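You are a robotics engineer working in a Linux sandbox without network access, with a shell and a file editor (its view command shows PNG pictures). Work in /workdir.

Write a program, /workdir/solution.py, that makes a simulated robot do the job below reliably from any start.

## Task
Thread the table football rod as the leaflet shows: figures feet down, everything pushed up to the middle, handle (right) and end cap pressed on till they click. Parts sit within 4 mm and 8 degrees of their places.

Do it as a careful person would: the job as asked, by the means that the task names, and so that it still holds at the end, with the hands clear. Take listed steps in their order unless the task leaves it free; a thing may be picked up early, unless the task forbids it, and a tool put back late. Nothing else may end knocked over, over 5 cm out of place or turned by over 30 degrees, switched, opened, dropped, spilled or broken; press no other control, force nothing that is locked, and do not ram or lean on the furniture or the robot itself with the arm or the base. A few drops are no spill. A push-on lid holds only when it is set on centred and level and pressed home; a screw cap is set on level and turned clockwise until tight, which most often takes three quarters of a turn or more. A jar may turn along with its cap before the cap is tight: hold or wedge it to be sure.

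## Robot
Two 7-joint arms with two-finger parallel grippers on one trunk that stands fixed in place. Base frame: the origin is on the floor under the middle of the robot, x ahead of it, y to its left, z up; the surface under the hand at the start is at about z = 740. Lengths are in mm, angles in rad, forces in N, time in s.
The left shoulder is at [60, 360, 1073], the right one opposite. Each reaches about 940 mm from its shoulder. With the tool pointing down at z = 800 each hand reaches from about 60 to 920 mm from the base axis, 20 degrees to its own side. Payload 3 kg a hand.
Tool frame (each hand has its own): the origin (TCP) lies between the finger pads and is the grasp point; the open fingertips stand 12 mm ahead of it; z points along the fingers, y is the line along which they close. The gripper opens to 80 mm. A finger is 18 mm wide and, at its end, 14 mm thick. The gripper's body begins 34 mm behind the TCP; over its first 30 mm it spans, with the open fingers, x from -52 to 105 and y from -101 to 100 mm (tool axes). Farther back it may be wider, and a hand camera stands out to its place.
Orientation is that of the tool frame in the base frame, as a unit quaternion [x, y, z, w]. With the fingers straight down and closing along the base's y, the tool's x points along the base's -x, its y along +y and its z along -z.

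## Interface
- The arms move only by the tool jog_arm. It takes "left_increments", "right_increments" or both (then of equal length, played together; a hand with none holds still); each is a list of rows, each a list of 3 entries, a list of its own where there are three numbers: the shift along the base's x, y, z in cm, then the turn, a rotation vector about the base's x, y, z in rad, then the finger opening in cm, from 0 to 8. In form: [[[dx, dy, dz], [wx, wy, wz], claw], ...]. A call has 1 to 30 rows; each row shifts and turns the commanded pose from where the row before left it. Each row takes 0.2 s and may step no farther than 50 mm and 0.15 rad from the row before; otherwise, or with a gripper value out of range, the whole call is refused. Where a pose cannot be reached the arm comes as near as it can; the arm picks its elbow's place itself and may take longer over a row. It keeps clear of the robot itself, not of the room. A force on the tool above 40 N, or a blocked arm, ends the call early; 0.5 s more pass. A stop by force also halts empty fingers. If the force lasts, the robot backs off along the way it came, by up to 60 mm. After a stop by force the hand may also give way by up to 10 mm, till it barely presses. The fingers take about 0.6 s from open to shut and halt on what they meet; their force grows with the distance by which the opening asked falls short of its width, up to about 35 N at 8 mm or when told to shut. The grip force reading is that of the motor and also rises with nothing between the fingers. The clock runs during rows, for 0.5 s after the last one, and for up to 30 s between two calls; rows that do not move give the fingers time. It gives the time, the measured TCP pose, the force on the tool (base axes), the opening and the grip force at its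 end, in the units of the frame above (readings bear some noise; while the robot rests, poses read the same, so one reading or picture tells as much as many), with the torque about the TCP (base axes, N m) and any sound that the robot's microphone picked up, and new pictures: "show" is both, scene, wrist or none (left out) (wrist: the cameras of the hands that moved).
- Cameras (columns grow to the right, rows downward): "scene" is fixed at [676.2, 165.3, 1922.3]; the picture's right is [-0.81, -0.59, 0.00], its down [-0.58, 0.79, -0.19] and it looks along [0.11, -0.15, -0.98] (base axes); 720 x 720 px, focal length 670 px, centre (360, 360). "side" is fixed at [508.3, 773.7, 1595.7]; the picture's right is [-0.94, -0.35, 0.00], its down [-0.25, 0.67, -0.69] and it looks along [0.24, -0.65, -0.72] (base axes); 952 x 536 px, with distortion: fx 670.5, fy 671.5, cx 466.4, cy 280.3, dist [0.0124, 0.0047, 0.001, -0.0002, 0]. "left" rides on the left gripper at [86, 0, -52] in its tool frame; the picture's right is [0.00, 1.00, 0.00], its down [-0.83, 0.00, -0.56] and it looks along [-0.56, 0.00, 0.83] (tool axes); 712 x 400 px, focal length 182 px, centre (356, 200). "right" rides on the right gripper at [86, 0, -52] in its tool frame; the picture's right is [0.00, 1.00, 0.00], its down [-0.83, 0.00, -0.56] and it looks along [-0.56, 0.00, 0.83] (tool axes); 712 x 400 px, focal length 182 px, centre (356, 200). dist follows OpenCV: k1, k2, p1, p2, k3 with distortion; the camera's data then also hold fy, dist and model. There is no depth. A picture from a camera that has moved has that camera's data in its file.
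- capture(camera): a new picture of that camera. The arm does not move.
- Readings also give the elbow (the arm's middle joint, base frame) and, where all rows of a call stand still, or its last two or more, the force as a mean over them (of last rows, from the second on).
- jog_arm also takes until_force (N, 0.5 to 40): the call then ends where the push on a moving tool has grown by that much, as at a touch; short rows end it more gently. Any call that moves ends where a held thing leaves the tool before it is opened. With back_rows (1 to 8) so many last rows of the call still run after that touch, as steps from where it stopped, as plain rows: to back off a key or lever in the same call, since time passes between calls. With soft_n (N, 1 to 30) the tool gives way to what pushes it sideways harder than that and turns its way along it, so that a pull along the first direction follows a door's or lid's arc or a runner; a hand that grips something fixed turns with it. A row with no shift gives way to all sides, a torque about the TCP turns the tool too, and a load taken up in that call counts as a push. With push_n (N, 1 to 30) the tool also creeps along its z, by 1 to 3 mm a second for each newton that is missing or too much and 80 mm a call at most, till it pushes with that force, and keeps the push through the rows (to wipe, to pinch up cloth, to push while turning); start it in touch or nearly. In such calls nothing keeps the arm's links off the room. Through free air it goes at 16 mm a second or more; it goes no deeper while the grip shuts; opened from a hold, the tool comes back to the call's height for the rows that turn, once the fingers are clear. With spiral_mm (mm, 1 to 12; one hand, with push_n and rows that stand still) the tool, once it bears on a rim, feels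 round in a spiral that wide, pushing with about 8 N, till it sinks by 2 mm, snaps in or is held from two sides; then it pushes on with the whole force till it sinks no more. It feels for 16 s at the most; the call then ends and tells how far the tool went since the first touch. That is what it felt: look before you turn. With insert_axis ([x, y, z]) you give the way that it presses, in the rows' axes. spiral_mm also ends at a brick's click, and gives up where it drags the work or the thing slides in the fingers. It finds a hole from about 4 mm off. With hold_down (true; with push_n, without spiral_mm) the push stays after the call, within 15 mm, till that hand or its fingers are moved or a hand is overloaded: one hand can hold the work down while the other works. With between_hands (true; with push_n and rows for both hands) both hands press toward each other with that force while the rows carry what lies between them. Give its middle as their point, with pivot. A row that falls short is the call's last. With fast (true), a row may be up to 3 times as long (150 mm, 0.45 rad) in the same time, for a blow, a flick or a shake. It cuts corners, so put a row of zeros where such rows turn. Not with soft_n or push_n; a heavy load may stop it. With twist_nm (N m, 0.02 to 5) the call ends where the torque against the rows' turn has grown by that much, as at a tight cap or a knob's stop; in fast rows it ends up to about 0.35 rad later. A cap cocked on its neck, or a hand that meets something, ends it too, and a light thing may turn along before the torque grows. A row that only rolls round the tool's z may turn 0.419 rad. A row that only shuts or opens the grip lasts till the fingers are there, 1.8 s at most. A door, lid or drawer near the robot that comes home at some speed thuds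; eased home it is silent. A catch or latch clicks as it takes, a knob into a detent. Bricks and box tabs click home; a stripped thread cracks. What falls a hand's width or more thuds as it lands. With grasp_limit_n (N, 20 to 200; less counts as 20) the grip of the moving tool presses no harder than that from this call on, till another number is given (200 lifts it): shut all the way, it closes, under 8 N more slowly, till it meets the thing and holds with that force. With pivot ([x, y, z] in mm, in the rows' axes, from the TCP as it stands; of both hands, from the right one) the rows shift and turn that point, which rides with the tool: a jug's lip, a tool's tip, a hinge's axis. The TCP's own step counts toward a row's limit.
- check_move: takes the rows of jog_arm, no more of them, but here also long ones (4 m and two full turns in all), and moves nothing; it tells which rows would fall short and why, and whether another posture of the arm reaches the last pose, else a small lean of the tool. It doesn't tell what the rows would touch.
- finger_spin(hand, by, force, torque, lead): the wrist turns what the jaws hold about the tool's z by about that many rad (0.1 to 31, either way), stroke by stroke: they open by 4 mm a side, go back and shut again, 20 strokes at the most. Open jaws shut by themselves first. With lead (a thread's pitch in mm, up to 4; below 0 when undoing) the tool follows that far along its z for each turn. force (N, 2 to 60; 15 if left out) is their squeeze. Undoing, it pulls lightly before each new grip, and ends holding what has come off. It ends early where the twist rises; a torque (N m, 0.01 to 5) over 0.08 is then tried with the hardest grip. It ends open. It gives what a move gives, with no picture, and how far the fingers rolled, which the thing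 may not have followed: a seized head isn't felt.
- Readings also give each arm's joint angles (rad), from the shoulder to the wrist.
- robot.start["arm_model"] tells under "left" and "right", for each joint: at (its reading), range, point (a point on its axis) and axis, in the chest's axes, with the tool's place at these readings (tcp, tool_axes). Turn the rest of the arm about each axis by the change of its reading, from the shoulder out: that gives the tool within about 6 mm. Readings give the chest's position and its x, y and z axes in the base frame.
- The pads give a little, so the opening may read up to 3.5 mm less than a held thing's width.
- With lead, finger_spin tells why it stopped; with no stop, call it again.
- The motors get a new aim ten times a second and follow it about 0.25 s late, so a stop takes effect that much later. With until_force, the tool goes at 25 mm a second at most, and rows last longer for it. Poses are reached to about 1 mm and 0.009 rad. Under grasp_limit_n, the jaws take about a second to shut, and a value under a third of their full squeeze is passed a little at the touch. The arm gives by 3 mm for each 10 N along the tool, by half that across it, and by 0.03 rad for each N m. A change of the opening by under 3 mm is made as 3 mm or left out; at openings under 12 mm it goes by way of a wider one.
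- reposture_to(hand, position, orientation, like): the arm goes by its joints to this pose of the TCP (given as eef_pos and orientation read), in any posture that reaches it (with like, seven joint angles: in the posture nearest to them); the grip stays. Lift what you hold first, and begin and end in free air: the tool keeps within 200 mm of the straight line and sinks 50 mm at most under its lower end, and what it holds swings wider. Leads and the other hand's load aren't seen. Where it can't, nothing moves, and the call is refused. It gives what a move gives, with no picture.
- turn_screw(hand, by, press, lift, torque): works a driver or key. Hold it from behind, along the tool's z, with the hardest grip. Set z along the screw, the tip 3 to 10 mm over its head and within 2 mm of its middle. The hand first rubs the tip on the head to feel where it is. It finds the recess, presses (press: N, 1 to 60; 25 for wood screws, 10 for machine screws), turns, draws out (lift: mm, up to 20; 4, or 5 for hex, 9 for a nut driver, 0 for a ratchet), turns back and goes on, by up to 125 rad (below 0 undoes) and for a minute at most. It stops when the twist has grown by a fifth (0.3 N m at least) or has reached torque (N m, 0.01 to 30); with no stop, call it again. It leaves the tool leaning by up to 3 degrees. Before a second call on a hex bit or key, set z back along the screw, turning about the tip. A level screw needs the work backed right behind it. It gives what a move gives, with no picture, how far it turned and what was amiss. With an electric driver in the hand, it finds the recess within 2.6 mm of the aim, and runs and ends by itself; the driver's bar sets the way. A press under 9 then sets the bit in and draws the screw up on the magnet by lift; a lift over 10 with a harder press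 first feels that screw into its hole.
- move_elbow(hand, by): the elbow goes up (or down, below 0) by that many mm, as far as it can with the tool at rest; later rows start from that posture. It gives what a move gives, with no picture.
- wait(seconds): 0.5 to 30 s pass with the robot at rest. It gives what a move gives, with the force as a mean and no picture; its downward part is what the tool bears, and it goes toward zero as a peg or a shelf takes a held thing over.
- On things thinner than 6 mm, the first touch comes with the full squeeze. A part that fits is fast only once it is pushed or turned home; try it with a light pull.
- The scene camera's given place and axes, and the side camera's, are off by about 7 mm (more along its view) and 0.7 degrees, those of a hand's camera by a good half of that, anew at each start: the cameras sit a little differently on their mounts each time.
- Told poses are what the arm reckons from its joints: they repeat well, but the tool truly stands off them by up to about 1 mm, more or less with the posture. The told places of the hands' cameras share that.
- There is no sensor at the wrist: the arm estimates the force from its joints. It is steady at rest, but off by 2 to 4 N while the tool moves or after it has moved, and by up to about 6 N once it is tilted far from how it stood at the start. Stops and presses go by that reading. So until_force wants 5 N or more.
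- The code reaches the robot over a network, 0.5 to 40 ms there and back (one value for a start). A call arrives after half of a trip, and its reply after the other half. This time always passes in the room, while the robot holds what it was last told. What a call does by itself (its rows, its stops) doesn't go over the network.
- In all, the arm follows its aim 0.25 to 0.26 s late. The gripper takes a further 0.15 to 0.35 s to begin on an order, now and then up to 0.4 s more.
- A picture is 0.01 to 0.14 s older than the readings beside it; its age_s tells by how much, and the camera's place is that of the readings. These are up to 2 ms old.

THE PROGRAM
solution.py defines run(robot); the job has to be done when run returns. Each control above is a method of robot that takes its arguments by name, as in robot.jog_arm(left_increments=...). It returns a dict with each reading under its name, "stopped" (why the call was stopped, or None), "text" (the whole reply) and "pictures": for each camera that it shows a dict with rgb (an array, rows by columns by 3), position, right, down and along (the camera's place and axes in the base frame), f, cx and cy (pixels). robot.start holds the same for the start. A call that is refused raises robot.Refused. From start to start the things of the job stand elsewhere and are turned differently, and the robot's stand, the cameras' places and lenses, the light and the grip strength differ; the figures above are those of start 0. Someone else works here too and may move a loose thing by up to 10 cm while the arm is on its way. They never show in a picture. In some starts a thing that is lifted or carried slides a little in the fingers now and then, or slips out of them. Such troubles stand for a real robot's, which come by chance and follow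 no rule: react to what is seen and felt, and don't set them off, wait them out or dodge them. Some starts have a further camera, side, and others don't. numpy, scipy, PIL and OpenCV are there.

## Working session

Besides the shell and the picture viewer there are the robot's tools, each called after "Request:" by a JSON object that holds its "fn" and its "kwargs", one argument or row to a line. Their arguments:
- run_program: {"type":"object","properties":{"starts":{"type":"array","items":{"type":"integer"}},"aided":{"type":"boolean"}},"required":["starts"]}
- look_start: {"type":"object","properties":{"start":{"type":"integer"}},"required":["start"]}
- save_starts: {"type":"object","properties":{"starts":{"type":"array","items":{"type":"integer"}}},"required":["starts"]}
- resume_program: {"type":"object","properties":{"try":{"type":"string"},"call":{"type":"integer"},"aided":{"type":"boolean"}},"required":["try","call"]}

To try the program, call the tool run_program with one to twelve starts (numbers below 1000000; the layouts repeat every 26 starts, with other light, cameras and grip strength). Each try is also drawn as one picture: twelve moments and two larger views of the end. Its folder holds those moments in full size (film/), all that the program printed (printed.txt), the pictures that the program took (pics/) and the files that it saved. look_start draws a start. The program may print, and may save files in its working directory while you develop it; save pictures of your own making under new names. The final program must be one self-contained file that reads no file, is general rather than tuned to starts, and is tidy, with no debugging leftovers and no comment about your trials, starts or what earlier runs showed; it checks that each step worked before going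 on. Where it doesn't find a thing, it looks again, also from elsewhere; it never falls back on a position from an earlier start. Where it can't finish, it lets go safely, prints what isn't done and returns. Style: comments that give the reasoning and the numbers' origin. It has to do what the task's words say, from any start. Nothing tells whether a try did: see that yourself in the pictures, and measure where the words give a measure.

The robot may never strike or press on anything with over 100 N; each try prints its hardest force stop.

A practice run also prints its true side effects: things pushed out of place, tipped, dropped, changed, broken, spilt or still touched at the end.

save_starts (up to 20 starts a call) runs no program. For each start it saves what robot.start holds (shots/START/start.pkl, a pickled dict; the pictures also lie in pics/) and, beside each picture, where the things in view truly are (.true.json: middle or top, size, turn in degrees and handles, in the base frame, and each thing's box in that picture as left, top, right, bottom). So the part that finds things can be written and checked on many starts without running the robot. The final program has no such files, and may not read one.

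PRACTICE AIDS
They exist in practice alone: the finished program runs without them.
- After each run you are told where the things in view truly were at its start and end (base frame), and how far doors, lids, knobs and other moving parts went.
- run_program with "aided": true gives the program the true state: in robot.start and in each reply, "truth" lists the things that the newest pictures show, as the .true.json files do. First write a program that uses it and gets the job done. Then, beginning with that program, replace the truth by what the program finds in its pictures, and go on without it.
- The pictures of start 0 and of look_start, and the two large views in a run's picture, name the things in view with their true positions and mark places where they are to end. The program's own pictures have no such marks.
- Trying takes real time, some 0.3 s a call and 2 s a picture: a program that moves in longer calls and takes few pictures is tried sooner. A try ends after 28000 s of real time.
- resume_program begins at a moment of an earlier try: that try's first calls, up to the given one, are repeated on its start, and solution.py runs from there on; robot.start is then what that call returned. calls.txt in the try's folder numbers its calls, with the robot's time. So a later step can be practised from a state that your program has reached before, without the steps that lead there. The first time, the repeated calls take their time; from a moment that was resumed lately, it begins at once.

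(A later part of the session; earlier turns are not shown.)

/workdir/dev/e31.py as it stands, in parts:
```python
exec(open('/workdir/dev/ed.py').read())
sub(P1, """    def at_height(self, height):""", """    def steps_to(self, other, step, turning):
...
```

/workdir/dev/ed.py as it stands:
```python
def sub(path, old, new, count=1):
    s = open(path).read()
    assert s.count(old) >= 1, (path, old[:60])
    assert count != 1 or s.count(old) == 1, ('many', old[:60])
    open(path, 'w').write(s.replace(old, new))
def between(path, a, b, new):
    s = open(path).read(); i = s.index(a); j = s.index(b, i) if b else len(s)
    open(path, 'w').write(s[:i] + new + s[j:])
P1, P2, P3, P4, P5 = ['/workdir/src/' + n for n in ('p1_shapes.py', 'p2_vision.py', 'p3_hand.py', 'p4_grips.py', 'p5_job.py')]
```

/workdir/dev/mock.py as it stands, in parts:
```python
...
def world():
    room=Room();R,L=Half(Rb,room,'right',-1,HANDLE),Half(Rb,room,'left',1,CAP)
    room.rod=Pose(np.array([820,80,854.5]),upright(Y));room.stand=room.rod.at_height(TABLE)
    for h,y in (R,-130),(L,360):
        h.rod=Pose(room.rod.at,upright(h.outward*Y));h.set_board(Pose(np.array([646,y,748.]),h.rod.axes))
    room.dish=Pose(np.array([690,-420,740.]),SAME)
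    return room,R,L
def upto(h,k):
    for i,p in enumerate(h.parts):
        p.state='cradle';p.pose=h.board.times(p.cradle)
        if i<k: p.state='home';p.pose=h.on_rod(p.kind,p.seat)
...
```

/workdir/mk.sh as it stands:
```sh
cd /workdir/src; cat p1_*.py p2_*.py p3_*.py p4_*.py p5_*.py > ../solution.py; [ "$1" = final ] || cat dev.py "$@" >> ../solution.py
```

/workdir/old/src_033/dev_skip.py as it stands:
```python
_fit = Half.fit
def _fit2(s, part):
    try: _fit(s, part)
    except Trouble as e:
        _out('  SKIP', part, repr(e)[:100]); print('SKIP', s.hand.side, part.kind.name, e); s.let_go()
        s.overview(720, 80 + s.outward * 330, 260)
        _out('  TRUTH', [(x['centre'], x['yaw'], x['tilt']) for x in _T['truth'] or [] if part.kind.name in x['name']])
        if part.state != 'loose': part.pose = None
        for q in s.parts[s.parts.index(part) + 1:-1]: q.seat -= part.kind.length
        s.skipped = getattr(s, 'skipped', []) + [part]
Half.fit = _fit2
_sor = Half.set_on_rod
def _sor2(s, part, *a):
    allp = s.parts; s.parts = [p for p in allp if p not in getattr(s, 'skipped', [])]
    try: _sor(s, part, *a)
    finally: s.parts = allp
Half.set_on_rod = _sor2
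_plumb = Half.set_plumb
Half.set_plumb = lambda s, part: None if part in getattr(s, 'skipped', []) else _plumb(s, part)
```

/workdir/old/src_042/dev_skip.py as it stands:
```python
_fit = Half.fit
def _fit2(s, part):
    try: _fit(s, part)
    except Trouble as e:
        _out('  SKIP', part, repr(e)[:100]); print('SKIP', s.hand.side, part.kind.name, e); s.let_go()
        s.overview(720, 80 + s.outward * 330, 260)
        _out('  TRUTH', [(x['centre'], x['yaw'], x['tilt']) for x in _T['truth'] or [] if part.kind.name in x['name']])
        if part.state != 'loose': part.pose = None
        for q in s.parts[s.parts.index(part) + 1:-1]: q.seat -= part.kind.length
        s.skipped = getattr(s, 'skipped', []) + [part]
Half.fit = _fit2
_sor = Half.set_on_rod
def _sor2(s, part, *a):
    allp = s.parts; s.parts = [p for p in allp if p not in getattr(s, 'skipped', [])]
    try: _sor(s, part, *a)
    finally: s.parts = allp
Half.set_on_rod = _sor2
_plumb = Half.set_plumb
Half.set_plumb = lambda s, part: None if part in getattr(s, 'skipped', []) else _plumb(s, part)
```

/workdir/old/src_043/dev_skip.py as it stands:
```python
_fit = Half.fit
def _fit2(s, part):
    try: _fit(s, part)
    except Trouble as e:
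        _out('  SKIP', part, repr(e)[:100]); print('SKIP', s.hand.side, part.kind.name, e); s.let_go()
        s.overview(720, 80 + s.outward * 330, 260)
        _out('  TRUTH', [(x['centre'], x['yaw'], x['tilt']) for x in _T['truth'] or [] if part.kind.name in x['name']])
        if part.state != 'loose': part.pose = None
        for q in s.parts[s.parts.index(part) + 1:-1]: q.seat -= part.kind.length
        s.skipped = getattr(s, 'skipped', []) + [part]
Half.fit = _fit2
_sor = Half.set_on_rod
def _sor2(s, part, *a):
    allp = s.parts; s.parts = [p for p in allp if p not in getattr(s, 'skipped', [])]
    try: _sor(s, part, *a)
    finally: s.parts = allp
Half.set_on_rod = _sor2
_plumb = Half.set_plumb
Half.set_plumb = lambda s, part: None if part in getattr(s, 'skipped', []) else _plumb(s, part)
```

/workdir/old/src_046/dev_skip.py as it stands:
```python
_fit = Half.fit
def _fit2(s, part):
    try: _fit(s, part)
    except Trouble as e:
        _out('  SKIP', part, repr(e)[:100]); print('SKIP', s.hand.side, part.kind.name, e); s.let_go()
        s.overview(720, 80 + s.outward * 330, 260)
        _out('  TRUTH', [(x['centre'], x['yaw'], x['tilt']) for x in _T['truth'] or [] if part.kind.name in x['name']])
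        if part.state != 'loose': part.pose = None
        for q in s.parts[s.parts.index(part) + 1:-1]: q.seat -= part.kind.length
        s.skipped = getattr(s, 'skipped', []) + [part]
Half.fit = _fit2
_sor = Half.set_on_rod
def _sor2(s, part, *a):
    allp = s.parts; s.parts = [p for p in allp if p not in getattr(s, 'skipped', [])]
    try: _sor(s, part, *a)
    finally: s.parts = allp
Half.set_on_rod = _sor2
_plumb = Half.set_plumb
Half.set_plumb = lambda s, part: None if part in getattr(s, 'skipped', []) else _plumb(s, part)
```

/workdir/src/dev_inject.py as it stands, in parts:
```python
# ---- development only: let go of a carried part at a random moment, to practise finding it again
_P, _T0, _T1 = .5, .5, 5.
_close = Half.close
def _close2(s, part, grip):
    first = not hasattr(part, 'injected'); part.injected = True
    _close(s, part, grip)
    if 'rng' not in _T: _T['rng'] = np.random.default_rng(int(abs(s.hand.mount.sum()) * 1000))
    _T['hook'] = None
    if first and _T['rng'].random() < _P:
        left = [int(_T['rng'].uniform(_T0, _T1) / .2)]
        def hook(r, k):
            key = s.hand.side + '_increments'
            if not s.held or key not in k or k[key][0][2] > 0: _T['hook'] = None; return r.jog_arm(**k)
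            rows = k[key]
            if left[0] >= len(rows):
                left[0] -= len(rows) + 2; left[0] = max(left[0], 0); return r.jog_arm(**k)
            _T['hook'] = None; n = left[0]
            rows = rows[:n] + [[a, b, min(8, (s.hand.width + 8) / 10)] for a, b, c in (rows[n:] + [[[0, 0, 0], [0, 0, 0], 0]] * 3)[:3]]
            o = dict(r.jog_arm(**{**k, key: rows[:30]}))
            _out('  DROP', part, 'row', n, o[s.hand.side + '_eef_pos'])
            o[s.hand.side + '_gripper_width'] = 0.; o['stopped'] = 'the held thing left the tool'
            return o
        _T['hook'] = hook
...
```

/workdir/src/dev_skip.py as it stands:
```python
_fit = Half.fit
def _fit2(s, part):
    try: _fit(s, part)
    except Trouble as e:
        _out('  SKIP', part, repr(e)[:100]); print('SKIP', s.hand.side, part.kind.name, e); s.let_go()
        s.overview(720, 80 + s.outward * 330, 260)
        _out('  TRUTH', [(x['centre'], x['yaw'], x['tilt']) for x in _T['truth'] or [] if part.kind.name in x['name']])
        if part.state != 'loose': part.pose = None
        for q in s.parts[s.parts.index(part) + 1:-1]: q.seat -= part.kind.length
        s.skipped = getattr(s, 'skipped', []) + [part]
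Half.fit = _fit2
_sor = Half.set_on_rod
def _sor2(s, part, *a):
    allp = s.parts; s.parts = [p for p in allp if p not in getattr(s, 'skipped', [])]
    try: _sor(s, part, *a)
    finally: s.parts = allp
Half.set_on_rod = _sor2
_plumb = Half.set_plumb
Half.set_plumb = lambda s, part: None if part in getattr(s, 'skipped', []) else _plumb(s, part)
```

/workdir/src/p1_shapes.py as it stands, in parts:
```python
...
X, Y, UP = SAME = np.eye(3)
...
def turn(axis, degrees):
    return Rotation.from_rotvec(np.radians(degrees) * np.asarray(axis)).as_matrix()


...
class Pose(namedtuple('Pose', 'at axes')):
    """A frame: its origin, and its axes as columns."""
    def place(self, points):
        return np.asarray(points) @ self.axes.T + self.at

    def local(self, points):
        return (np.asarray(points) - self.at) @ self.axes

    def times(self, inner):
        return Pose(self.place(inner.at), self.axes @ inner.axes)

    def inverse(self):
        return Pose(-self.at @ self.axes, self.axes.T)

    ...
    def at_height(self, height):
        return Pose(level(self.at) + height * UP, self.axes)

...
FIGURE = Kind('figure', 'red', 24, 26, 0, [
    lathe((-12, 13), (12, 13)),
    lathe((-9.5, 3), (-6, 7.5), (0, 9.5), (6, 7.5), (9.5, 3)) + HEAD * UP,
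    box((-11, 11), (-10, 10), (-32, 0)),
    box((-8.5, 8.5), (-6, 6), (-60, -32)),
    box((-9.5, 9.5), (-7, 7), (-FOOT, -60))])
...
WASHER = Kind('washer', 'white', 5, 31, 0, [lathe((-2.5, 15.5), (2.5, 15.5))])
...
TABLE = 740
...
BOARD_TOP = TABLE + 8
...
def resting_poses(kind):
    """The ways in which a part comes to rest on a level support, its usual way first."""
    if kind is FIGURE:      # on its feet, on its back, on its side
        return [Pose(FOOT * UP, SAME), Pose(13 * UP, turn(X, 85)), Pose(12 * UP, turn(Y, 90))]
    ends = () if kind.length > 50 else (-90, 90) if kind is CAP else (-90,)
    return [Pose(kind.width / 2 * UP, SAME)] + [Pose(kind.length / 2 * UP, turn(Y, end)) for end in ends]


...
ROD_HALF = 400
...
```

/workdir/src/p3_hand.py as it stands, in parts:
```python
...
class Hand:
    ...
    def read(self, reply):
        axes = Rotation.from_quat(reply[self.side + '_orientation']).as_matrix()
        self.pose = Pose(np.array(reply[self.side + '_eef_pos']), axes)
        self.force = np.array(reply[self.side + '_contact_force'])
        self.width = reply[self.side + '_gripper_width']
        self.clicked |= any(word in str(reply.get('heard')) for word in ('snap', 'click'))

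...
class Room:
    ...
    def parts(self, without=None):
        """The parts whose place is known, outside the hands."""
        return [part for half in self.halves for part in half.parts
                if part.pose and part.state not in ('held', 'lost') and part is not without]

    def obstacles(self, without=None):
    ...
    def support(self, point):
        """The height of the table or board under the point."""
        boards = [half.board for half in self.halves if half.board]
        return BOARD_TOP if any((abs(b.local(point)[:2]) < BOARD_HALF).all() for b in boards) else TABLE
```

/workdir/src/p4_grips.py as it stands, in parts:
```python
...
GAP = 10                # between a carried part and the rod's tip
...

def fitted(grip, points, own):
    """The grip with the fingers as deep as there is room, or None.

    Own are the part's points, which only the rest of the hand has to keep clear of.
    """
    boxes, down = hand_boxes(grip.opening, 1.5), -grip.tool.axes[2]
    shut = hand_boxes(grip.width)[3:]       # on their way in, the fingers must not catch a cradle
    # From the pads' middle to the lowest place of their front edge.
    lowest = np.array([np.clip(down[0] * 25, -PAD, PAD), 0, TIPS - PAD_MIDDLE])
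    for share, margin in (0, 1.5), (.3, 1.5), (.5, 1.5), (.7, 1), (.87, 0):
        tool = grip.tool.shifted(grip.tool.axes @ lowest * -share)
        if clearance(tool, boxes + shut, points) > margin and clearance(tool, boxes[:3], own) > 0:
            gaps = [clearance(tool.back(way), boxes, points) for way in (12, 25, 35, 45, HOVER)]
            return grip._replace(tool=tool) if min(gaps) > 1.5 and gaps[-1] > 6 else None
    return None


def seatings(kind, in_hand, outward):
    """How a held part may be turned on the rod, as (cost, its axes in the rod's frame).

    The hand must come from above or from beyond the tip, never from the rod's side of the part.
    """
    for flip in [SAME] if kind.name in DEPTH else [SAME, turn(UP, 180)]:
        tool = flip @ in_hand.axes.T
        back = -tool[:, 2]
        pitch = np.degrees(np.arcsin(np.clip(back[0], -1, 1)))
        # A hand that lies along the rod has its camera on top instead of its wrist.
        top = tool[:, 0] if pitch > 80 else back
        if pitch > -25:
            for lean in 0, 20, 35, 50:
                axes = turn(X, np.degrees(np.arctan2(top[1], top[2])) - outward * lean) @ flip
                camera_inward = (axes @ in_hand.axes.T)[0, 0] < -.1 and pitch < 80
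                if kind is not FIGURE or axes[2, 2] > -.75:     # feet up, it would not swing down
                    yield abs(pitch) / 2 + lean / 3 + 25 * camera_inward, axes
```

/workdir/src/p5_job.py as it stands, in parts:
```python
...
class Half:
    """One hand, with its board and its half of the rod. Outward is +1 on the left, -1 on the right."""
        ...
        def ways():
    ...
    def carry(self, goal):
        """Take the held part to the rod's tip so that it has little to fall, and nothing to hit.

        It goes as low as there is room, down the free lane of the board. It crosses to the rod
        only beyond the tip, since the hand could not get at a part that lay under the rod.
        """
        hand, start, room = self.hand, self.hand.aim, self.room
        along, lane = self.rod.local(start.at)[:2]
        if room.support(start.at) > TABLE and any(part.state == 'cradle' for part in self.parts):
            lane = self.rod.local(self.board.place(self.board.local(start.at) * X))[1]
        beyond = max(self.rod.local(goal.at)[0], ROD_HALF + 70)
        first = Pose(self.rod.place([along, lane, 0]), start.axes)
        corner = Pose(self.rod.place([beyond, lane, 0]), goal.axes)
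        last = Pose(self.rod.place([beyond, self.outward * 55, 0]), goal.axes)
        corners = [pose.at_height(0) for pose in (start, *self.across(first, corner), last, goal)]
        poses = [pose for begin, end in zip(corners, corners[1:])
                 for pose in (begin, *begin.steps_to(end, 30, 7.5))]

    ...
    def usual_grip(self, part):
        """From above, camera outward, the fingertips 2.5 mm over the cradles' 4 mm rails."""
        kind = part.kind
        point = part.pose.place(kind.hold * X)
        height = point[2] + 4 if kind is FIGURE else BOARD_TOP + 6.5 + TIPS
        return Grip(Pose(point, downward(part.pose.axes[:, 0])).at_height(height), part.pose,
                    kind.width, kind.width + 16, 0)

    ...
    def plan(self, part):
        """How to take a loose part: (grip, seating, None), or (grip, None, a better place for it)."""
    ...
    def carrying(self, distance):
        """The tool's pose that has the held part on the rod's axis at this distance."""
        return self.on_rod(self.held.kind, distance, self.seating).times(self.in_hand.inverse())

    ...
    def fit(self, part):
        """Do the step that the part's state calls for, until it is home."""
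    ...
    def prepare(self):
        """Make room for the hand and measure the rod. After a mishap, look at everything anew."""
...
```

```bash
cd /workdir; cat > /tmp/e.py <<'E'
exec(open('/workdir/dev/ed.py').read())
sub(P5,"""        if room.support(start.at) > TABLE and any(part.state == 'cradle' for part in self.parts):
""","""        if self.held.kind is FIGURE:    # it would tumble far, so its lane is well in from the table's edge
            lane = self.outward * 95
        elif room.support(start.at) > TABLE and any(part.state == 'cradle' for part in self.parts):
""")
E
python3 /tmp/e.py
sed -e 's/_P, _T0, _T1 = .5, .5, 5./_P, _T0, _T1 = 1., 1.6, 5./' -e "s/if first and /if first and part.kind is FIGURE and /" src/dev_inject.py > src/dev_inject3.py
cat >> src/dev_inject3.py <<'E'
def _asm(s):
    s.prepare()
    for part in s.parts[:3]: s.fit(part)
Half.assemble = _asm
Half.put_board_back = lambda s: None
E
cat > dev/t17.py <<'E'
import sys;sys.argv=['x'];__name__='m'
exec(open('/workdir/dev/mock.py').read())
room,R,L=world()
for h in R,L:
  for k in 0,2:
    upto(R,9 if h is L else 0);upto(L,0);upto(h,k);part=h.parts[k]
    g=h.usual_grip(part);h.hand.aim=h.hand.pose=g.tool;h.hand.opening=0;h.hand.width=25
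    h.held=part;h.grip=g;part.state='held';h.in_hand=g.tool.inverse().times(g.part);h.seating=SAME
    def mv(*way,**k): print(h.hand.side,len(way),[tuple(np.round(p.at).astype(int).tolist()) for p in way][::2])
    h.hand.move=mv;h.arrive=lambda g:None;h.travel=lambda g:print('travel')
    h.carry(h.carrying(ROD_HALF+GAP));h.held=None
E
python3 dev/t17.py
```

```text
right 29 [(685, 20, 832), (685, 20, 886), (705, 20, 886), (725, 20, 874), (725, -38, 874), (725, -97, 874), (725, -155, 874), (725, -214, 874), (725, -273, 874), (725, -331, 875), (725, -390, 910), (745, -390, 910), (765, -390, 868), (802, -358, 868), (820, -342, 858)]
right 27 [(685, -40, 832), (685, -40, 886), (705, -40, 886), (725, -40, 874), (725, -98, 874), (725, -156, 874), (725, -215, 874), (725, -273, 874), (725, -332, 875), (725, -390, 910), (745, -390, 910), (765, -390, 868), (802, -358, 868), (820, -342, 858)]
left 27 [(685, 210, 832), (685, 210, 886), (705, 210, 886), (725, 210, 874), (725, 266, 874), (725, 323, 874), (725, 380, 874), (725, 436, 874), (725, 493, 874), (725, 550, 874), (745, 550, 868), (765, 550, 868), (802, 518, 868), (820, 502, 858)]
left 25 [(685, 270, 832), (685, 270, 886), (705, 270, 886), (725, 270, 874), (725, 326, 874), (725, 382, 874), (725, 438, 874), (725, 494, 874), (725, 550, 874), (745, 550, 868), (765, 550, 868), (802, 518, 868), (820, 502, 858)]
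```

```bash
cd /workdir; sh mk.sh dev_skip.py dev_inject3.py; python3 -c "import solution"
```

```text
(no output)
```

Request:
{"fn": "run_program", "kwargs": {
  "starts": [440,441,442,443,444,445],
  "aided": true
}}

```text
start 440: the program ran to its end; ended at 578 s after 462 calls; force stops 0; side effects: rod right player on the floor; picture: runs/056_start440/film.png
truly, at the start (base frame, mm): football figure middle [723.0, 46.0, 800.0], turned -89.0 degrees; spacer tube middle [648.0, 0.0, 759.0], turned -89.0 degrees; football figure middle [724.0, -14.0, 800.0], turned -89.0 degrees; nylon washer middle [725.0, -69.0, 763.0], turned -89.0 degrees; buffer spring middle [649.0, -115.0, 758.0], turned -89.0 degrees; nylon washer middle [725.0, -116.0, 763.0], turned -89.0 degrees; rubber bumper middle [650.0, -183.0, 762.0], turned -89.0 degrees; rod bearing middle [651.0, -245.0, 765.0], turned -89.0 degrees; football figure middle [758.0, 186.0, 800.0], turned -95.0 degrees; spacer tube middle [686.0, 238.0, 759.0], turned -95.0 degrees; football figure middle [763.0, 246.0, 800.0], turned -95.0 degrees; nylon washer middle [768.0, 301.0, 763.0], turned -95.0 degrees; buffer spring middle [697.0, 353.0, 758.0], turned -95.0 degrees; nylon washer middle [772.0, 348.0, 763.0], turned -95.0 degrees; rubber bumper middle [703.0, 420.0, 762.0], turned -95.0 degrees; rod bearing middle [709.0, 482.0, 765.0], turned -95.0 degrees
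truly, at the end (base frame, mm): football figure middle [750.0, -217.0, 752.0], turned -94.0 degrees; spacer tube middle [820.0, -35.0, 854.0], turned -90.0 degrees; football figure middle [509.0, -372.0, 11.0], turned 87.0 degrees; nylon washer middle [687.0, -69.0, 764.0], turned -90.0 degrees; buffer spring middle [609.0, -113.0, 759.0], turned -90.0 degrees; nylon washer middle [686.0, -116.0, 764.0], turned -90.0 degrees; rubber bumper middle [609.0, -181.0, 763.0], turned -90.0 degrees; rod bearing middle [609.0, -243.0, 766.0], turned -90.0 degrees; football figure middle [820.0, 150.0, 834.0], turned -90.0 degrees; spacer tube middle [820.0, 220.0, 854.0], turned -90.0 degrees; football figure middle [820.0, 325.0, 834.0], turned -90.0 degrees; nylon washer middle [689.0, 306.0, 763.0], turned -91.0 degrees; buffer spring middle [615.0, 352.0, 759.0], turned -91.0 degrees; nylon washer middle [690.0, 353.0, 763.0], turned -91.0 degrees; rubber bumper middle [614.0, 420.0, 763.0], turned -91.0 degrees; rod bearing middle [615.0, 482.0, 766.0], turned -91.0 degrees
SKIP right figure the figure lies where the hand cannot take it
SKIP right figure the figure is not to be found
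Not done: not on the right half: figure, figure, washer, spring, washer, bumper, bearing, handle; not on the left half: washer, spring, washer, bumper, bearing, cap.

start 441: the program ran to its end; ended at 469 s after 344 calls; force stops 0; side effects: none; picture: runs/056_start441/film.png
truly, at the start (base frame, mm): football figure middle [731.0, 22.0, 800.0], turned -72.0 degrees; spacer tube middle [672.0, -44.0, 759.0], turned -72.0 degrees; football figure middle [749.0, -35.0, 800.0], turned -72.0 degrees; nylon washer middle [766.0, -87.0, 763.0], turned -72.0 degrees; buffer spring middle [708.0, -153.0, 758.0], turned -72.0 degrees; nylon washer middle [781.0, -131.0, 763.0], turned -72.0 degrees; rubber bumper middle [730.0, -218.0, 762.0], turned -72.0 degrees; rod bearing middle [749.0, -277.0, 765.0], turned -72.0 degrees; football figure middle [780.0, 221.0, 800.0], turned -91.0 degrees; spacer tube middle [704.0, 267.0, 759.0], turned -91.0 degrees; football figure middle [780.0, 281.0, 800.0], turned -91.0 degrees; nylon washer middle [781.0, 336.0, 763.0], turned -91.0 degrees; buffer spring middle [706.0, 382.0, 758.0], turned -91.0 degrees; nylon washer middle [782.0, 383.0, 763.0], turned -91.0 degrees; rubber bumper middle [707.0, 450.0, 762.0], turned -91.0 degrees; rod bearing middle [708.0, 512.0, 765.0], turned -91.0 degrees
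truly, at the end (base frame, mm): football figure middle [820.0, 10.0, 834.0], turned 90.0 degrees; spacer tube middle [820.0, -61.0, 854.0], turned -90.0 degrees; football figure middle [730.0, -247.0, 751.0], turned -172.0 degrees; nylon washer middle [683.0, -98.0, 763.0], turned -88.0 degrees; buffer spring middle [606.0, -145.0, 759.0], turned -88.0 degrees; nylon washer middle [684.0, -145.0, 764.0], turned -88.0 degrees; rubber bumper middle [609.0, -213.0, 763.0], turned -88.0 degrees; rod bearing middle [611.0, -275.0, 766.0], turned -88.0 degrees; football figure middle [820.0, 150.0, 834.0], turned -90.0 degrees; spacer tube middle [820.0, 220.0, 854.0], turned -90.0 degrees; football figure middle [818.0, 325.0, 835.0], turned 90.0 degrees; nylon washer middle [681.0, 336.0, 763.0], turned -89.0 degrees; buffer spring middle [606.0, 380.0, 759.0], turned -89.0 degrees; nylon washer middle [680.0, 383.0, 764.0], turned -89.0 degrees; rubber bumper middle [604.0, 448.0, 763.0], turned -89.0 degrees; rod bearing middle [603.0, 510.0, 766.0], turned -89.0 degrees
SKIP right figure the figure lies where the hand cannot take it
Not done: not on the right half: figure, washer, spring, washer, bumper, bearing, handle; not on the left half: washer, spring, washer, bumper, bearing, cap.

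start 442: the program ran to its end; ended at 600 s after 609 calls; force stops 0; side effects: none; picture: runs/056_start442/film.png
truly, at the start (base frame, mm): football figure middle [748.0, -18.0, 800.0], turned -89.0 degrees; spacer tube middle [672.0, -64.0, 759.0], turned -89.0 degrees; football figure middle [748.0, -78.0, 800.0], turned -89.0 degrees; nylon washer middle [749.0, -133.0, 763.0], turned -89.0 degrees; buffer spring middle [673.0, -179.0, 758.0], turned -89.0 degrees; nylon washer middle [749.0, -180.0, 763.0], turned -89.0 degrees; rubber bumper middle [674.0, -247.0, 762.0], turned -89.0 degrees; rod bearing middle [675.0, -309.0, 765.0], turned -89.0 degrees; football figure middle [687.0, 94.0, 800.0], turned -107.0 degrees; spacer tube middle [628.0, 159.0, 759.0], turned -107.0 degrees; football figure middle [705.0, 151.0, 800.0], turned -107.0 degrees; nylon washer middle [721.0, 203.0, 763.0], turned -107.0 degrees; buffer spring middle [662.0, 269.0, 758.0], turned -107.0 degrees; nylon washer middle [735.0, 248.0, 763.0], turned -107.0 degrees; rubber bumper middle [683.0, 334.0, 762.0], turned -107.0 degrees; rod bearing middle [701.0, 393.0, 765.0], turned -107.0 degrees
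truly, at the end (base frame, mm): football figure middle [820.0, 10.0, 834.0], turned -90.0 degrees; spacer tube middle [820.0, -60.0, 854.0], turned -90.0 degrees; football figure middle [820.0, -163.0, 834.0], turned 90.0 degrees; nylon washer middle [682.0, -131.0, 763.0], turned -90.0 degrees; buffer spring middle [606.0, -177.0, 759.0], turned -90.0 degrees; nylon washer middle [682.0, -178.0, 763.0], turned -90.0 degrees; rubber bumper middle [606.0, -245.0, 763.0], turned -90.0 degrees; rod bearing middle [607.0, -307.0, 766.0], turned -90.0 degrees; football figure middle [716.0, 103.0, 752.0], turned 90.0 degrees; spacer tube middle [820.0, 196.0, 854.0], turned -90.0 degrees; football figure middle [752.0, 312.0, 792.0], turned -82.0 degrees; nylon washer middle [680.0, 215.0, 764.0], turned -92.0 degrees; buffer spring middle [604.0, 264.0, 759.0], turned -92.0 degrees; nylon washer middle [681.0, 262.0, 764.0], turned -92.0 degrees; rubber bumper middle [607.0, 332.0, 763.0], turned -92.0 degrees; rod bearing middle [610.0, 394.0, 765.0], turned -92.0 degrees
SKIP left figure the figure lies where the hand cannot take it
SKIP left figure the figure lies where the hand cannot take it
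Not done: not on the right half: washer, spring, washer, bumper, bearing, handle; not on the left half: figure, figure, washer, spring, washer, bumper, bearing, cap.

start 443: the program ran to its end; ended at 439 s after 322 calls; force stops 0; side effects: none; picture: runs/056_start443/film.png
truly, at the start (base frame, mm): football figure middle [690.0, 42.0, 800.0], turned -86.0 degrees; spacer tube middle [616.0, -7.0, 759.0], turned -86.0 degrees; football figure middle [693.0, -17.0, 800.0], turned -86.0 degrees; nylon washer middle [697.0, -72.0, 763.0], turned -86.0 degrees; buffer spring middle [623.0, -122.0, 758.0], turned -86.0 degrees; nylon washer middle [699.0, -119.0, 763.0], turned -86.0 degrees; rubber bumper middle [628.0, -190.0, 762.0], turned -86.0 degrees; rod bearing middle [631.0, -252.0, 765.0], turned -86.0 degrees; football figure middle [685.0, 180.0, 800.0], turned -92.0 degrees; spacer tube middle [611.0, 227.0, 759.0], turned -92.0 degrees; football figure middle [687.0, 240.0, 800.0], turned -92.0 degrees; nylon washer middle [689.0, 294.0, 763.0], turned -92.0 degrees; buffer spring middle [614.0, 342.0, 758.0], turned -92.0 degrees; nylon washer middle [690.0, 341.0, 763.0], turned -92.0 degrees; rubber bumper middle [617.0, 410.0, 762.0], turned -92.0 degrees; rod bearing middle [619.0, 472.0, 765.0], turned -92.0 degrees
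truly, at the end (base frame, mm): football figure middle [781.0, -245.0, 751.0], turned -66.0 degrees; spacer tube middle [820.0, -36.0, 854.0], turned -90.0 degrees; football figure middle [820.0, -139.0, 834.0], turned -90.0 degrees; nylon washer middle [687.0, -74.0, 764.0], turned -89.0 degrees; buffer spring middle [611.0, -121.0, 758.0], turned -89.0 degrees; nylon washer middle [688.0, -121.0, 764.0], turned -89.0 degrees; rubber bumper middle [613.0, -189.0, 763.0], turned -89.0 degrees; rod bearing middle [614.0, -251.0, 766.0], turned -89.0 degrees; football figure middle [812.0, 289.0, 752.0], turned -41.0 degrees; spacer tube middle [820.0, 196.0, 854.0], turned -90.0 degrees; football figure middle [820.0, 300.0, 834.0], turned -90.0 degrees; nylon washer middle [682.0, 296.0, 764.0], turned -90.0 degrees; buffer spring middle [606.0, 341.0, 758.0], turned -90.0 degrees; nylon washer middle [682.0, 343.0, 764.0], turned -90.0 degrees; rubber bumper middle [606.0, 409.0, 763.0], turned -90.0 degrees; rod bearing middle [606.0, 471.0, 766.0], turned -90.0 degrees
SKIP right figure the figure lies where the hand cannot take it
SKIP left figure the figure lies where the hand cannot take it
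Not done: not on the right half: figure, washer, spring, washer, bumper, bearing, handle; not on the left half: figure, washer, spring, washer, bumper, bearing, cap.

start 444: the program ran to its end; ended at 653 s after 519 calls; force stops 0; side effects: none; picture: runs/056_start444/film.png
truly, at the start (base frame, mm): football figure middle [723.0, -7.0, 800.0], turned -74.0 degrees; spacer tube middle [662.0, -71.0, 759.0], turned -74.0 degrees; football figure middle [739.0, -64.0, 800.0], turned -74.0 degrees; nylon washer middle [754.0, -117.0, 763.0], turned -74.0 degrees; buffer spring middle [694.0, -181.0, 758.0], turned -74.0 degrees; nylon washer middle [767.0, -162.0, 763.0], turned -74.0 degrees; rubber bumper middle [712.0, -247.0, 762.0], turned -74.0 degrees; rod bearing middle [729.0, -306.0, 765.0], turned -74.0 degrees; football figure middle [701.0, 193.0, 800.0], turned -109.0 degrees; spacer tube middle [644.0, 260.0, 759.0], turned -109.0 degrees; football figure middle [721.0, 249.0, 800.0], turned -109.0 degrees; nylon washer middle [739.0, 301.0, 763.0], turned -109.0 degrees; buffer spring middle [681.0, 369.0, 758.0], turned -109.0 degrees; nylon washer middle [754.0, 346.0, 763.0], turned -109.0 degrees; rubber bumper middle [703.0, 433.0, 762.0], turned -109.0 degrees; rod bearing middle [723.0, 492.0, 765.0], turned -109.0 degrees
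truly, at the end (base frame, mm): football figure middle [820.0, 10.0, 834.0], turned 90.0 degrees; spacer tube middle [820.0, -60.0, 854.0], turned -90.0 degrees; football figure middle [822.0, -166.0, 835.0], turned -90.0 degrees; nylon washer middle [687.0, -130.0, 763.0], turned -89.0 degrees; buffer spring middle [611.0, -176.0, 758.0], turned -89.0 degrees; nylon washer middle [687.0, -177.0, 763.0], turned -90.0 degrees; rubber bumper middle [611.0, -244.0, 763.0], turned -89.0 degrees; rod bearing middle [612.0, -306.0, 766.0], turned -89.0 degrees; football figure middle [820.0, 150.0, 834.0], turned -90.0 degrees; spacer tube middle [820.0, 220.0, 854.0], turned -90.0 degrees; football figure middle [820.0, 323.0, 834.0], turned -90.0 degrees; nylon washer middle [684.0, 317.0, 763.0], turned -91.0 degrees; buffer spring middle [609.0, 364.0, 759.0], turned -91.0 degrees; nylon washer middle [685.0, 364.0, 763.0], turned -91.0 degrees; rubber bumper middle [611.0, 431.0, 762.0], turned -91.0 degrees; rod bearing middle [612.0, 494.0, 765.0], turned -91.0 degrees
Not done: not on the right half: washer, spring, washer, bumper, bearing, handle; not on the left half: washer, spring, washer, bumper, bearing, cap.

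start 445: the program ran to its end; ended at 711 s after 540 calls; force stops 0; side effects: none; picture: runs/056_start445/film.png
truly, at the start (base frame, mm): football figure middle [691.0, 14.0, 800.0], turned -90.0 degrees; spacer tube middle [615.0, -31.0, 759.0], turned -90.0 degrees; football figure middle [691.0, -46.0, 800.0], turned -90.0 degrees; nylon washer middle [691.0, -101.0, 763.0], turned -90.0 degrees; buffer spring middle [615.0, -146.0, 758.0], turned -90.0 degrees; nylon washer middle [691.0, -148.0, 763.0], turned -90.0 degrees; rubber bumper middle [616.0, -214.0, 762.0], turned -90.0 degrees; rod bearing middle [616.0, -276.0, 765.0], turned -90.0 degrees; football figure middle [712.0, 134.0, 800.0], turned -85.0 degrees; spacer tube middle [632.0, 172.0, 759.0], turned -85.0 degrees; football figure middle [707.0, 194.0, 800.0], turned -85.0 degrees; nylon washer middle [702.0, 249.0, 763.0], turned -85.0 degrees; buffer spring middle [622.0, 287.0, 758.0], turned -85.0 degrees; nylon washer middle [698.0, 295.0, 763.0], turned -85.0 degrees; rubber bumper middle [616.0, 354.0, 762.0], turned -85.0 degrees; rod bearing middle [610.0, 416.0, 765.0], turned -85.0 degrees
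truly, at the end (base frame, mm): football figure middle [820.0, 10.0, 834.0], turned -90.0 degrees; spacer tube middle [820.0, -60.0, 854.0], turned -90.0 degrees; football figure middle [821.0, -163.0, 835.0], turned 90.0 degrees; nylon washer middle [691.0, -101.0, 764.0], turned -90.0 degrees; buffer spring middle [615.0, -146.0, 758.0], turned -90.0 degrees; nylon washer middle [691.0, -148.0, 764.0], turned -90.0 degrees; rubber bumper middle [616.0, -214.0, 763.0], turned -90.0 degrees; rod bearing middle [616.0, -276.0, 766.0], turned -90.0 degrees; football figure middle [820.0, 150.0, 834.0], turned -90.0 degrees; spacer tube middle [820.0, 220.0, 854.0], turned -90.0 degrees; football figure middle [820.0, 324.0, 834.0], turned -90.0 degrees; nylon washer middle [684.0, 244.0, 764.0], turned -89.0 degrees; buffer spring middle [608.0, 288.0, 758.0], turned -89.0 degrees; nylon washer middle [684.0, 291.0, 764.0], turned -89.0 degrees; rubber bumper middle [607.0, 356.0, 763.0], turned -89.0 degrees; rod bearing middle [606.0, 418.0, 766.0], turned -89.0 degrees
Not done: not on the right half: washer, spring, washer, bumper, bearing, handle; not on the left half: washer, spring, washer, bumper, bearing, cap.
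```

```bash
cd /workdir; cat > /tmp/e.py <<'E'
exec(open('/workdir/dev/ed.py').read())
sub(P5,"""        if self.held.kind is FIGURE:    # it would tumble far, so its lane is well in from the table's edge
            lane = self.outward * 95
        elif room.support""","""        if room.support""")
E
python3 /tmp/e.py; sh mk.sh final; diff old/final_046.py solution.py | grep -c '^[<>]'; awk 'length>110{print FILENAME": "FNR}' solution.py; wc -l solution.py
python3 - <<'E'
import ast,builtins,re
s=open('/workdir/solution.py').read();t=ast.parse(s)
st={n.id for n in ast.walk(t) if isinstance(n,ast.Name) and isinstance(n.ctx,ast.Store)}|{n.name for n in ast.walk(t) if isinstance(n,(ast.FunctionDef,ast.ClassDef))}|{n.arg for n in ast.walk(t) if isinstance(n,ast.arg)}|{(a.asname or a.name) for n in ast.walk(t) if isinstance(n,(ast.Import,ast.ImportFrom)) for a in n.names}|{n.name for n in ast.walk(t) if isinstance(n,ast.ExceptHandler)}
ld={n.id for n in ast.walk(t) if isinstance(n,ast.Name) and isinstance(n.ctx,ast.Load)};at={n.attr for n in ast.walk(t) if isinstance(n,ast.Attribute)}
print('undefined',ld-st-set(dir(builtins)));print('unused',st-ld-at)
E
diff old/final_046.py solution.py | head -150; sed -n 1,40p solution.py
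```

```text
73
1772 solution.py
undefined set()
unused {None, '_', 'run', '__init__'}
16c16
< from scipy.ndimage import map_coordinates
---
> from scipy.ndimage import map_coordinates, minimum_filter1d
749a750,759
>         # For places along the rod, how far behind it the table is bare: the stand's foot at least.
>         self.along = np.arange(-600, 600, 10)
>         self.bare = np.full(len(self.along), 55)
> 
>     def see_leaflets(self, view):
>         """Where a picture shows the table behind the rod, the leaflets stand farther back."""
>         behind = np.arange(55, 160, 5)[:, None]
>         spots = self.stand.place(self.along[:, None] * X - behind[..., None] * Y)
>         table = view.sample(view.maps['board'], view.project(spots)) < -.9
>         self.bare = np.maximum(self.bare, (table * behind).max(0) - 5)      # less the camera's error
763,766c773,775
<             # The leaflets lean back at 52 degrees, from 55 mm behind the rod or behind a stray part.
<             foot = max([55] + [20 - self.rod.local(part.pose.at)[1] for part in self.parts()])
<             points.append(self.stand.place(grid(np.arange(-600, 600, 10), np.arange(0, 280, 10))
<                                            @ [X, [0, -.62, .79]] - foot * Y))
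---
>             # The leaflets lean back at 52 degrees. One that stands askew overhangs its foot sideways.
>             foot = self.along[:, None] * X - minimum_filter1d(self.bare, 11)[:, None] * Y
>             points += [self.stand.place(foot + [0, -.62 * up, .79 * up]) for up in range(0, 280, 10)]
862a872
>     shut = hand_boxes(grip.width)[3:]       # on their way in, the fingers must not catch a cradle
867c877
<         if clearance(tool, boxes, points) > margin and clearance(tool, boxes[:3], own) > 0:
---
>         if clearance(tool, boxes + shut, points) > margin and clearance(tool, boxes[:3], own) > 0:
894a905
> UPRIGHT = 200           # nearer to the rod's middle than this, the arm has to lean the hand
1202a1214
>                 self.room.see_leaflets(view)
1209a1222
>         room.see_leaflets(view)
1253,1255c1266,1268
<         spot = self.over_rod(min(near + kind.length / 2, ROD_HALF + 10), HOVER)
<         if np.linalg.norm(self.hand.pose.at - spot.at) > 55:
<             self.travel(spot, 50)
---
>         middle = min(near + kind.length / 2, ROD_HALF + 10)
>         if np.linalg.norm(self.hand.pose.at - self.over_rod(middle, HOVER).at) > 55:
>             self.travel(self.over_rod(max(middle, UPRIGHT), HOVER), 50)
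1265,1266c1278
<         outermost = ROD_HALF - min(kind.length / 2, 15)
<         distances = np.arange(max(part.seat - 2, near - 90), min(near + 60, outermost), 2)
---
>         distances = np.arange(max(part.seat - 2, near - 90), min(near + 60, ROD_HALF - 3), 2)
1541d1552
<         # The rod now tells where the part sits in the fingers.
1542a1554,1556
>         if kind is BUMPER and got < depth - 3:
>             raise Trouble('the bumper has tipped in its light grip, and wedges')
>         # The rod now tells where the part sits in the fingers.
1581,1582d1594
<         hand.move(self.carrying(ROD_HALF + 20), step=4, soft_n=5)
<         hand.settle()
1599a1612,1614
>         if self.distance(part) > ROD_HALF - min(kind.length / 2, 12):
>             part.state = 'held'
>             raise Trouble(f'the {kind.name} is wedged, or it would have fallen off the tip')
1607c1622
<         return max(part.seat + 35, 200) if part.kind is FIGURE else part.seat
---
>         return max(part.seat + 35, UPRIGHT) if part.kind is FIGURE else part.seat
1653c1668
<         hand = self.hand
---
>         hand, carried = self.hand, self.held and part.state == 'held'
1654a1670
>             hand.relax()
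1656,1664c1672,1676
<         if part.state == 'held' and hand.width > self.grip.width / 3:
<             part.state = 'lost'     # if putting it down fails as well, the fingers just open
<             self.load_moved()
<             grip = self.grip._replace(part=self.grip.tool.times(self.in_hand))
<             moving = self.way_to_move(part, Pose(part.pose.at, grip.part.axes), [grip])
<             if hand.pose.at[2] < grip.tool.at[2] + 10:
<                 self.lift()
<             self.put_down(moving[1] if moving else grip.part)
<         else:
---
>         part.state = 'lost'     # if putting it down fails as well, the fingers just open
>         at_rod = carried and part.on_tip and self.distance(part) < ROD_HALF + 5
>         # At the rod, fingers that have lost their part close on the rod. Elsewhere, they may
>         # still have a figure by its thin legs.
>         if not carried or hand.width < (self.grip.width - 5 if at_rod else self.grip.width / 3):
1666c1678,1687
<         part.state = 'lost'
---
>             return
>         if at_rod:
>             hand.move(self.carrying(ROD_HALF + 20), step=4, soft_n=5)
>             hand.settle()
>         self.load_moved()
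>         grip = self.grip._replace(part=self.grip.tool.times(self.in_hand))
>         moving = self.way_to_move(part, Pose(part.pose.at, grip.part.axes), [grip])
>         if hand.pose.at[2] < grip.tool.at[2] + 10 and not at_rod:
>             self.lift()
>         self.put_down(moving[1] if moving else grip.part)
"""Threads the table football rod as the leaflet shows: the right half first, then the left.

Each hand serves its own half. It finds the stand, the rod and its board of parts with its own
camera, draws the board clear of the rod and feels for the rod's tip. Then it takes one part after
the other: look, grip, thread, push home, look again. A part that slips or is not where it was is
searched for and taken as it lies. At the end the figures are set plumb and the board is put back.
Lengths are in mm, forces in N.
"""
import re
from collections import namedtuple
from contextlib import suppress
from itertools import chain, islice

import cv2
import numpy as np
from scipy.ndimage import map_coordinates, minimum_filter1d
from scipy.spatial import ConvexHull
from scipy.spatial.distance import cdist
from scipy.spatial.transform import Rotation


class Trouble(Exception):
    """A step did not work."""


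class Jolt(Trouble):
    """The arm stopped at its force limit, which even a light touch on a hard thing can set off."""


class Short(Trouble):
    """The arm does not reach a pose."""


class Stuck(Trouble):
    """Trying again would not help."""


# ---------------------------------------------------------------- geometry

X, Y, UP = SAME = np.eye(3)
```

```bash
cd /workdir; cat > dev/t18.py <<'E'
# planner: does the closing-sweep check lose poses that had a plan before?
import sys;sys.argv=['x'];__name__='m'
exec(open('/workdir/dev/mock.py').read())
new=fitted; src=open('/workdir/src/p4_grips.py').read(); i=src.index('def fitted'); exec(src[i:src.index('def seatings')].replace('boxes + shut','boxes')); old=fitted
room,R,L=world();rng=np.random.default_rng(5);T=time.time();res=[]
while time.time()-T<400 and len(res)<80:
    h=(R,L)[len(res)%2];k=rng.integers(9);upto(R,9);upto(L,0);upto(h,k);part=h.parts[k];ways=resting_poses(part.kind)
    while 1:
        m=rng.integers(len(ways))
        if part.kind in (FIGURE,) and m==0 or part.kind is WASHER and m==0: continue
        p=h.board.place([rng.uniform(-170,170),rng.uniform(-50,50),0]);yaw=rng.uniform(-180,180) if rng.random()<.5 else rng.normal(90,10)
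        pose=Pose(p,turn(UP,yaw)@ways[m].axes).at_height(BOARD_TOP+ways[m].at[2])
        if cdist(pose.place(part.cloud),(lambda P:P[(np.linalg.norm(P-pose.at,axis=1)<120)&(abs(P[:,2]-748)>.1)])(room.obstacles(part))).min(initial=99)>3: break
    part.state='loose';part.pose=pose;o=[]
    for fitted in old,new:
        try: g,s,pl=h.plan(part);o.append(round(g.tool.at[2]-pose.at[2],1))
        except Stuck: o.append(None)
    res.append(o)
    if o[0]!=o[1]: print(part.kind.name,m,h.board.local(pose.at)[:2],round(yaw),o,flush=True)
print(len(res),'old ok',sum(o[0] is not None for o in res),'new ok',sum(o[1] is not None for o in res))
E
python3 dev/t18.py
```

```text
figure 2 [-150.8    2.1] -123 [np.float64(11.8), np.float64(13.8)]
figure 2 [149.8   1.7] -104 [np.float64(4.2), np.float64(7.4)]
bumper 1 [-139.9  -11.5] 27 [np.float64(5.8), np.float64(9.3)]
80 old ok 79 new ok 79
```

```bash
cd /workdir; cp solution.py old/final_057.py; rm -rf old/src_057; cp -r src old/src_057; md5sum solution.py
```

```text
f945fac122aaca6059b95a144a249a5d  solution.py
```

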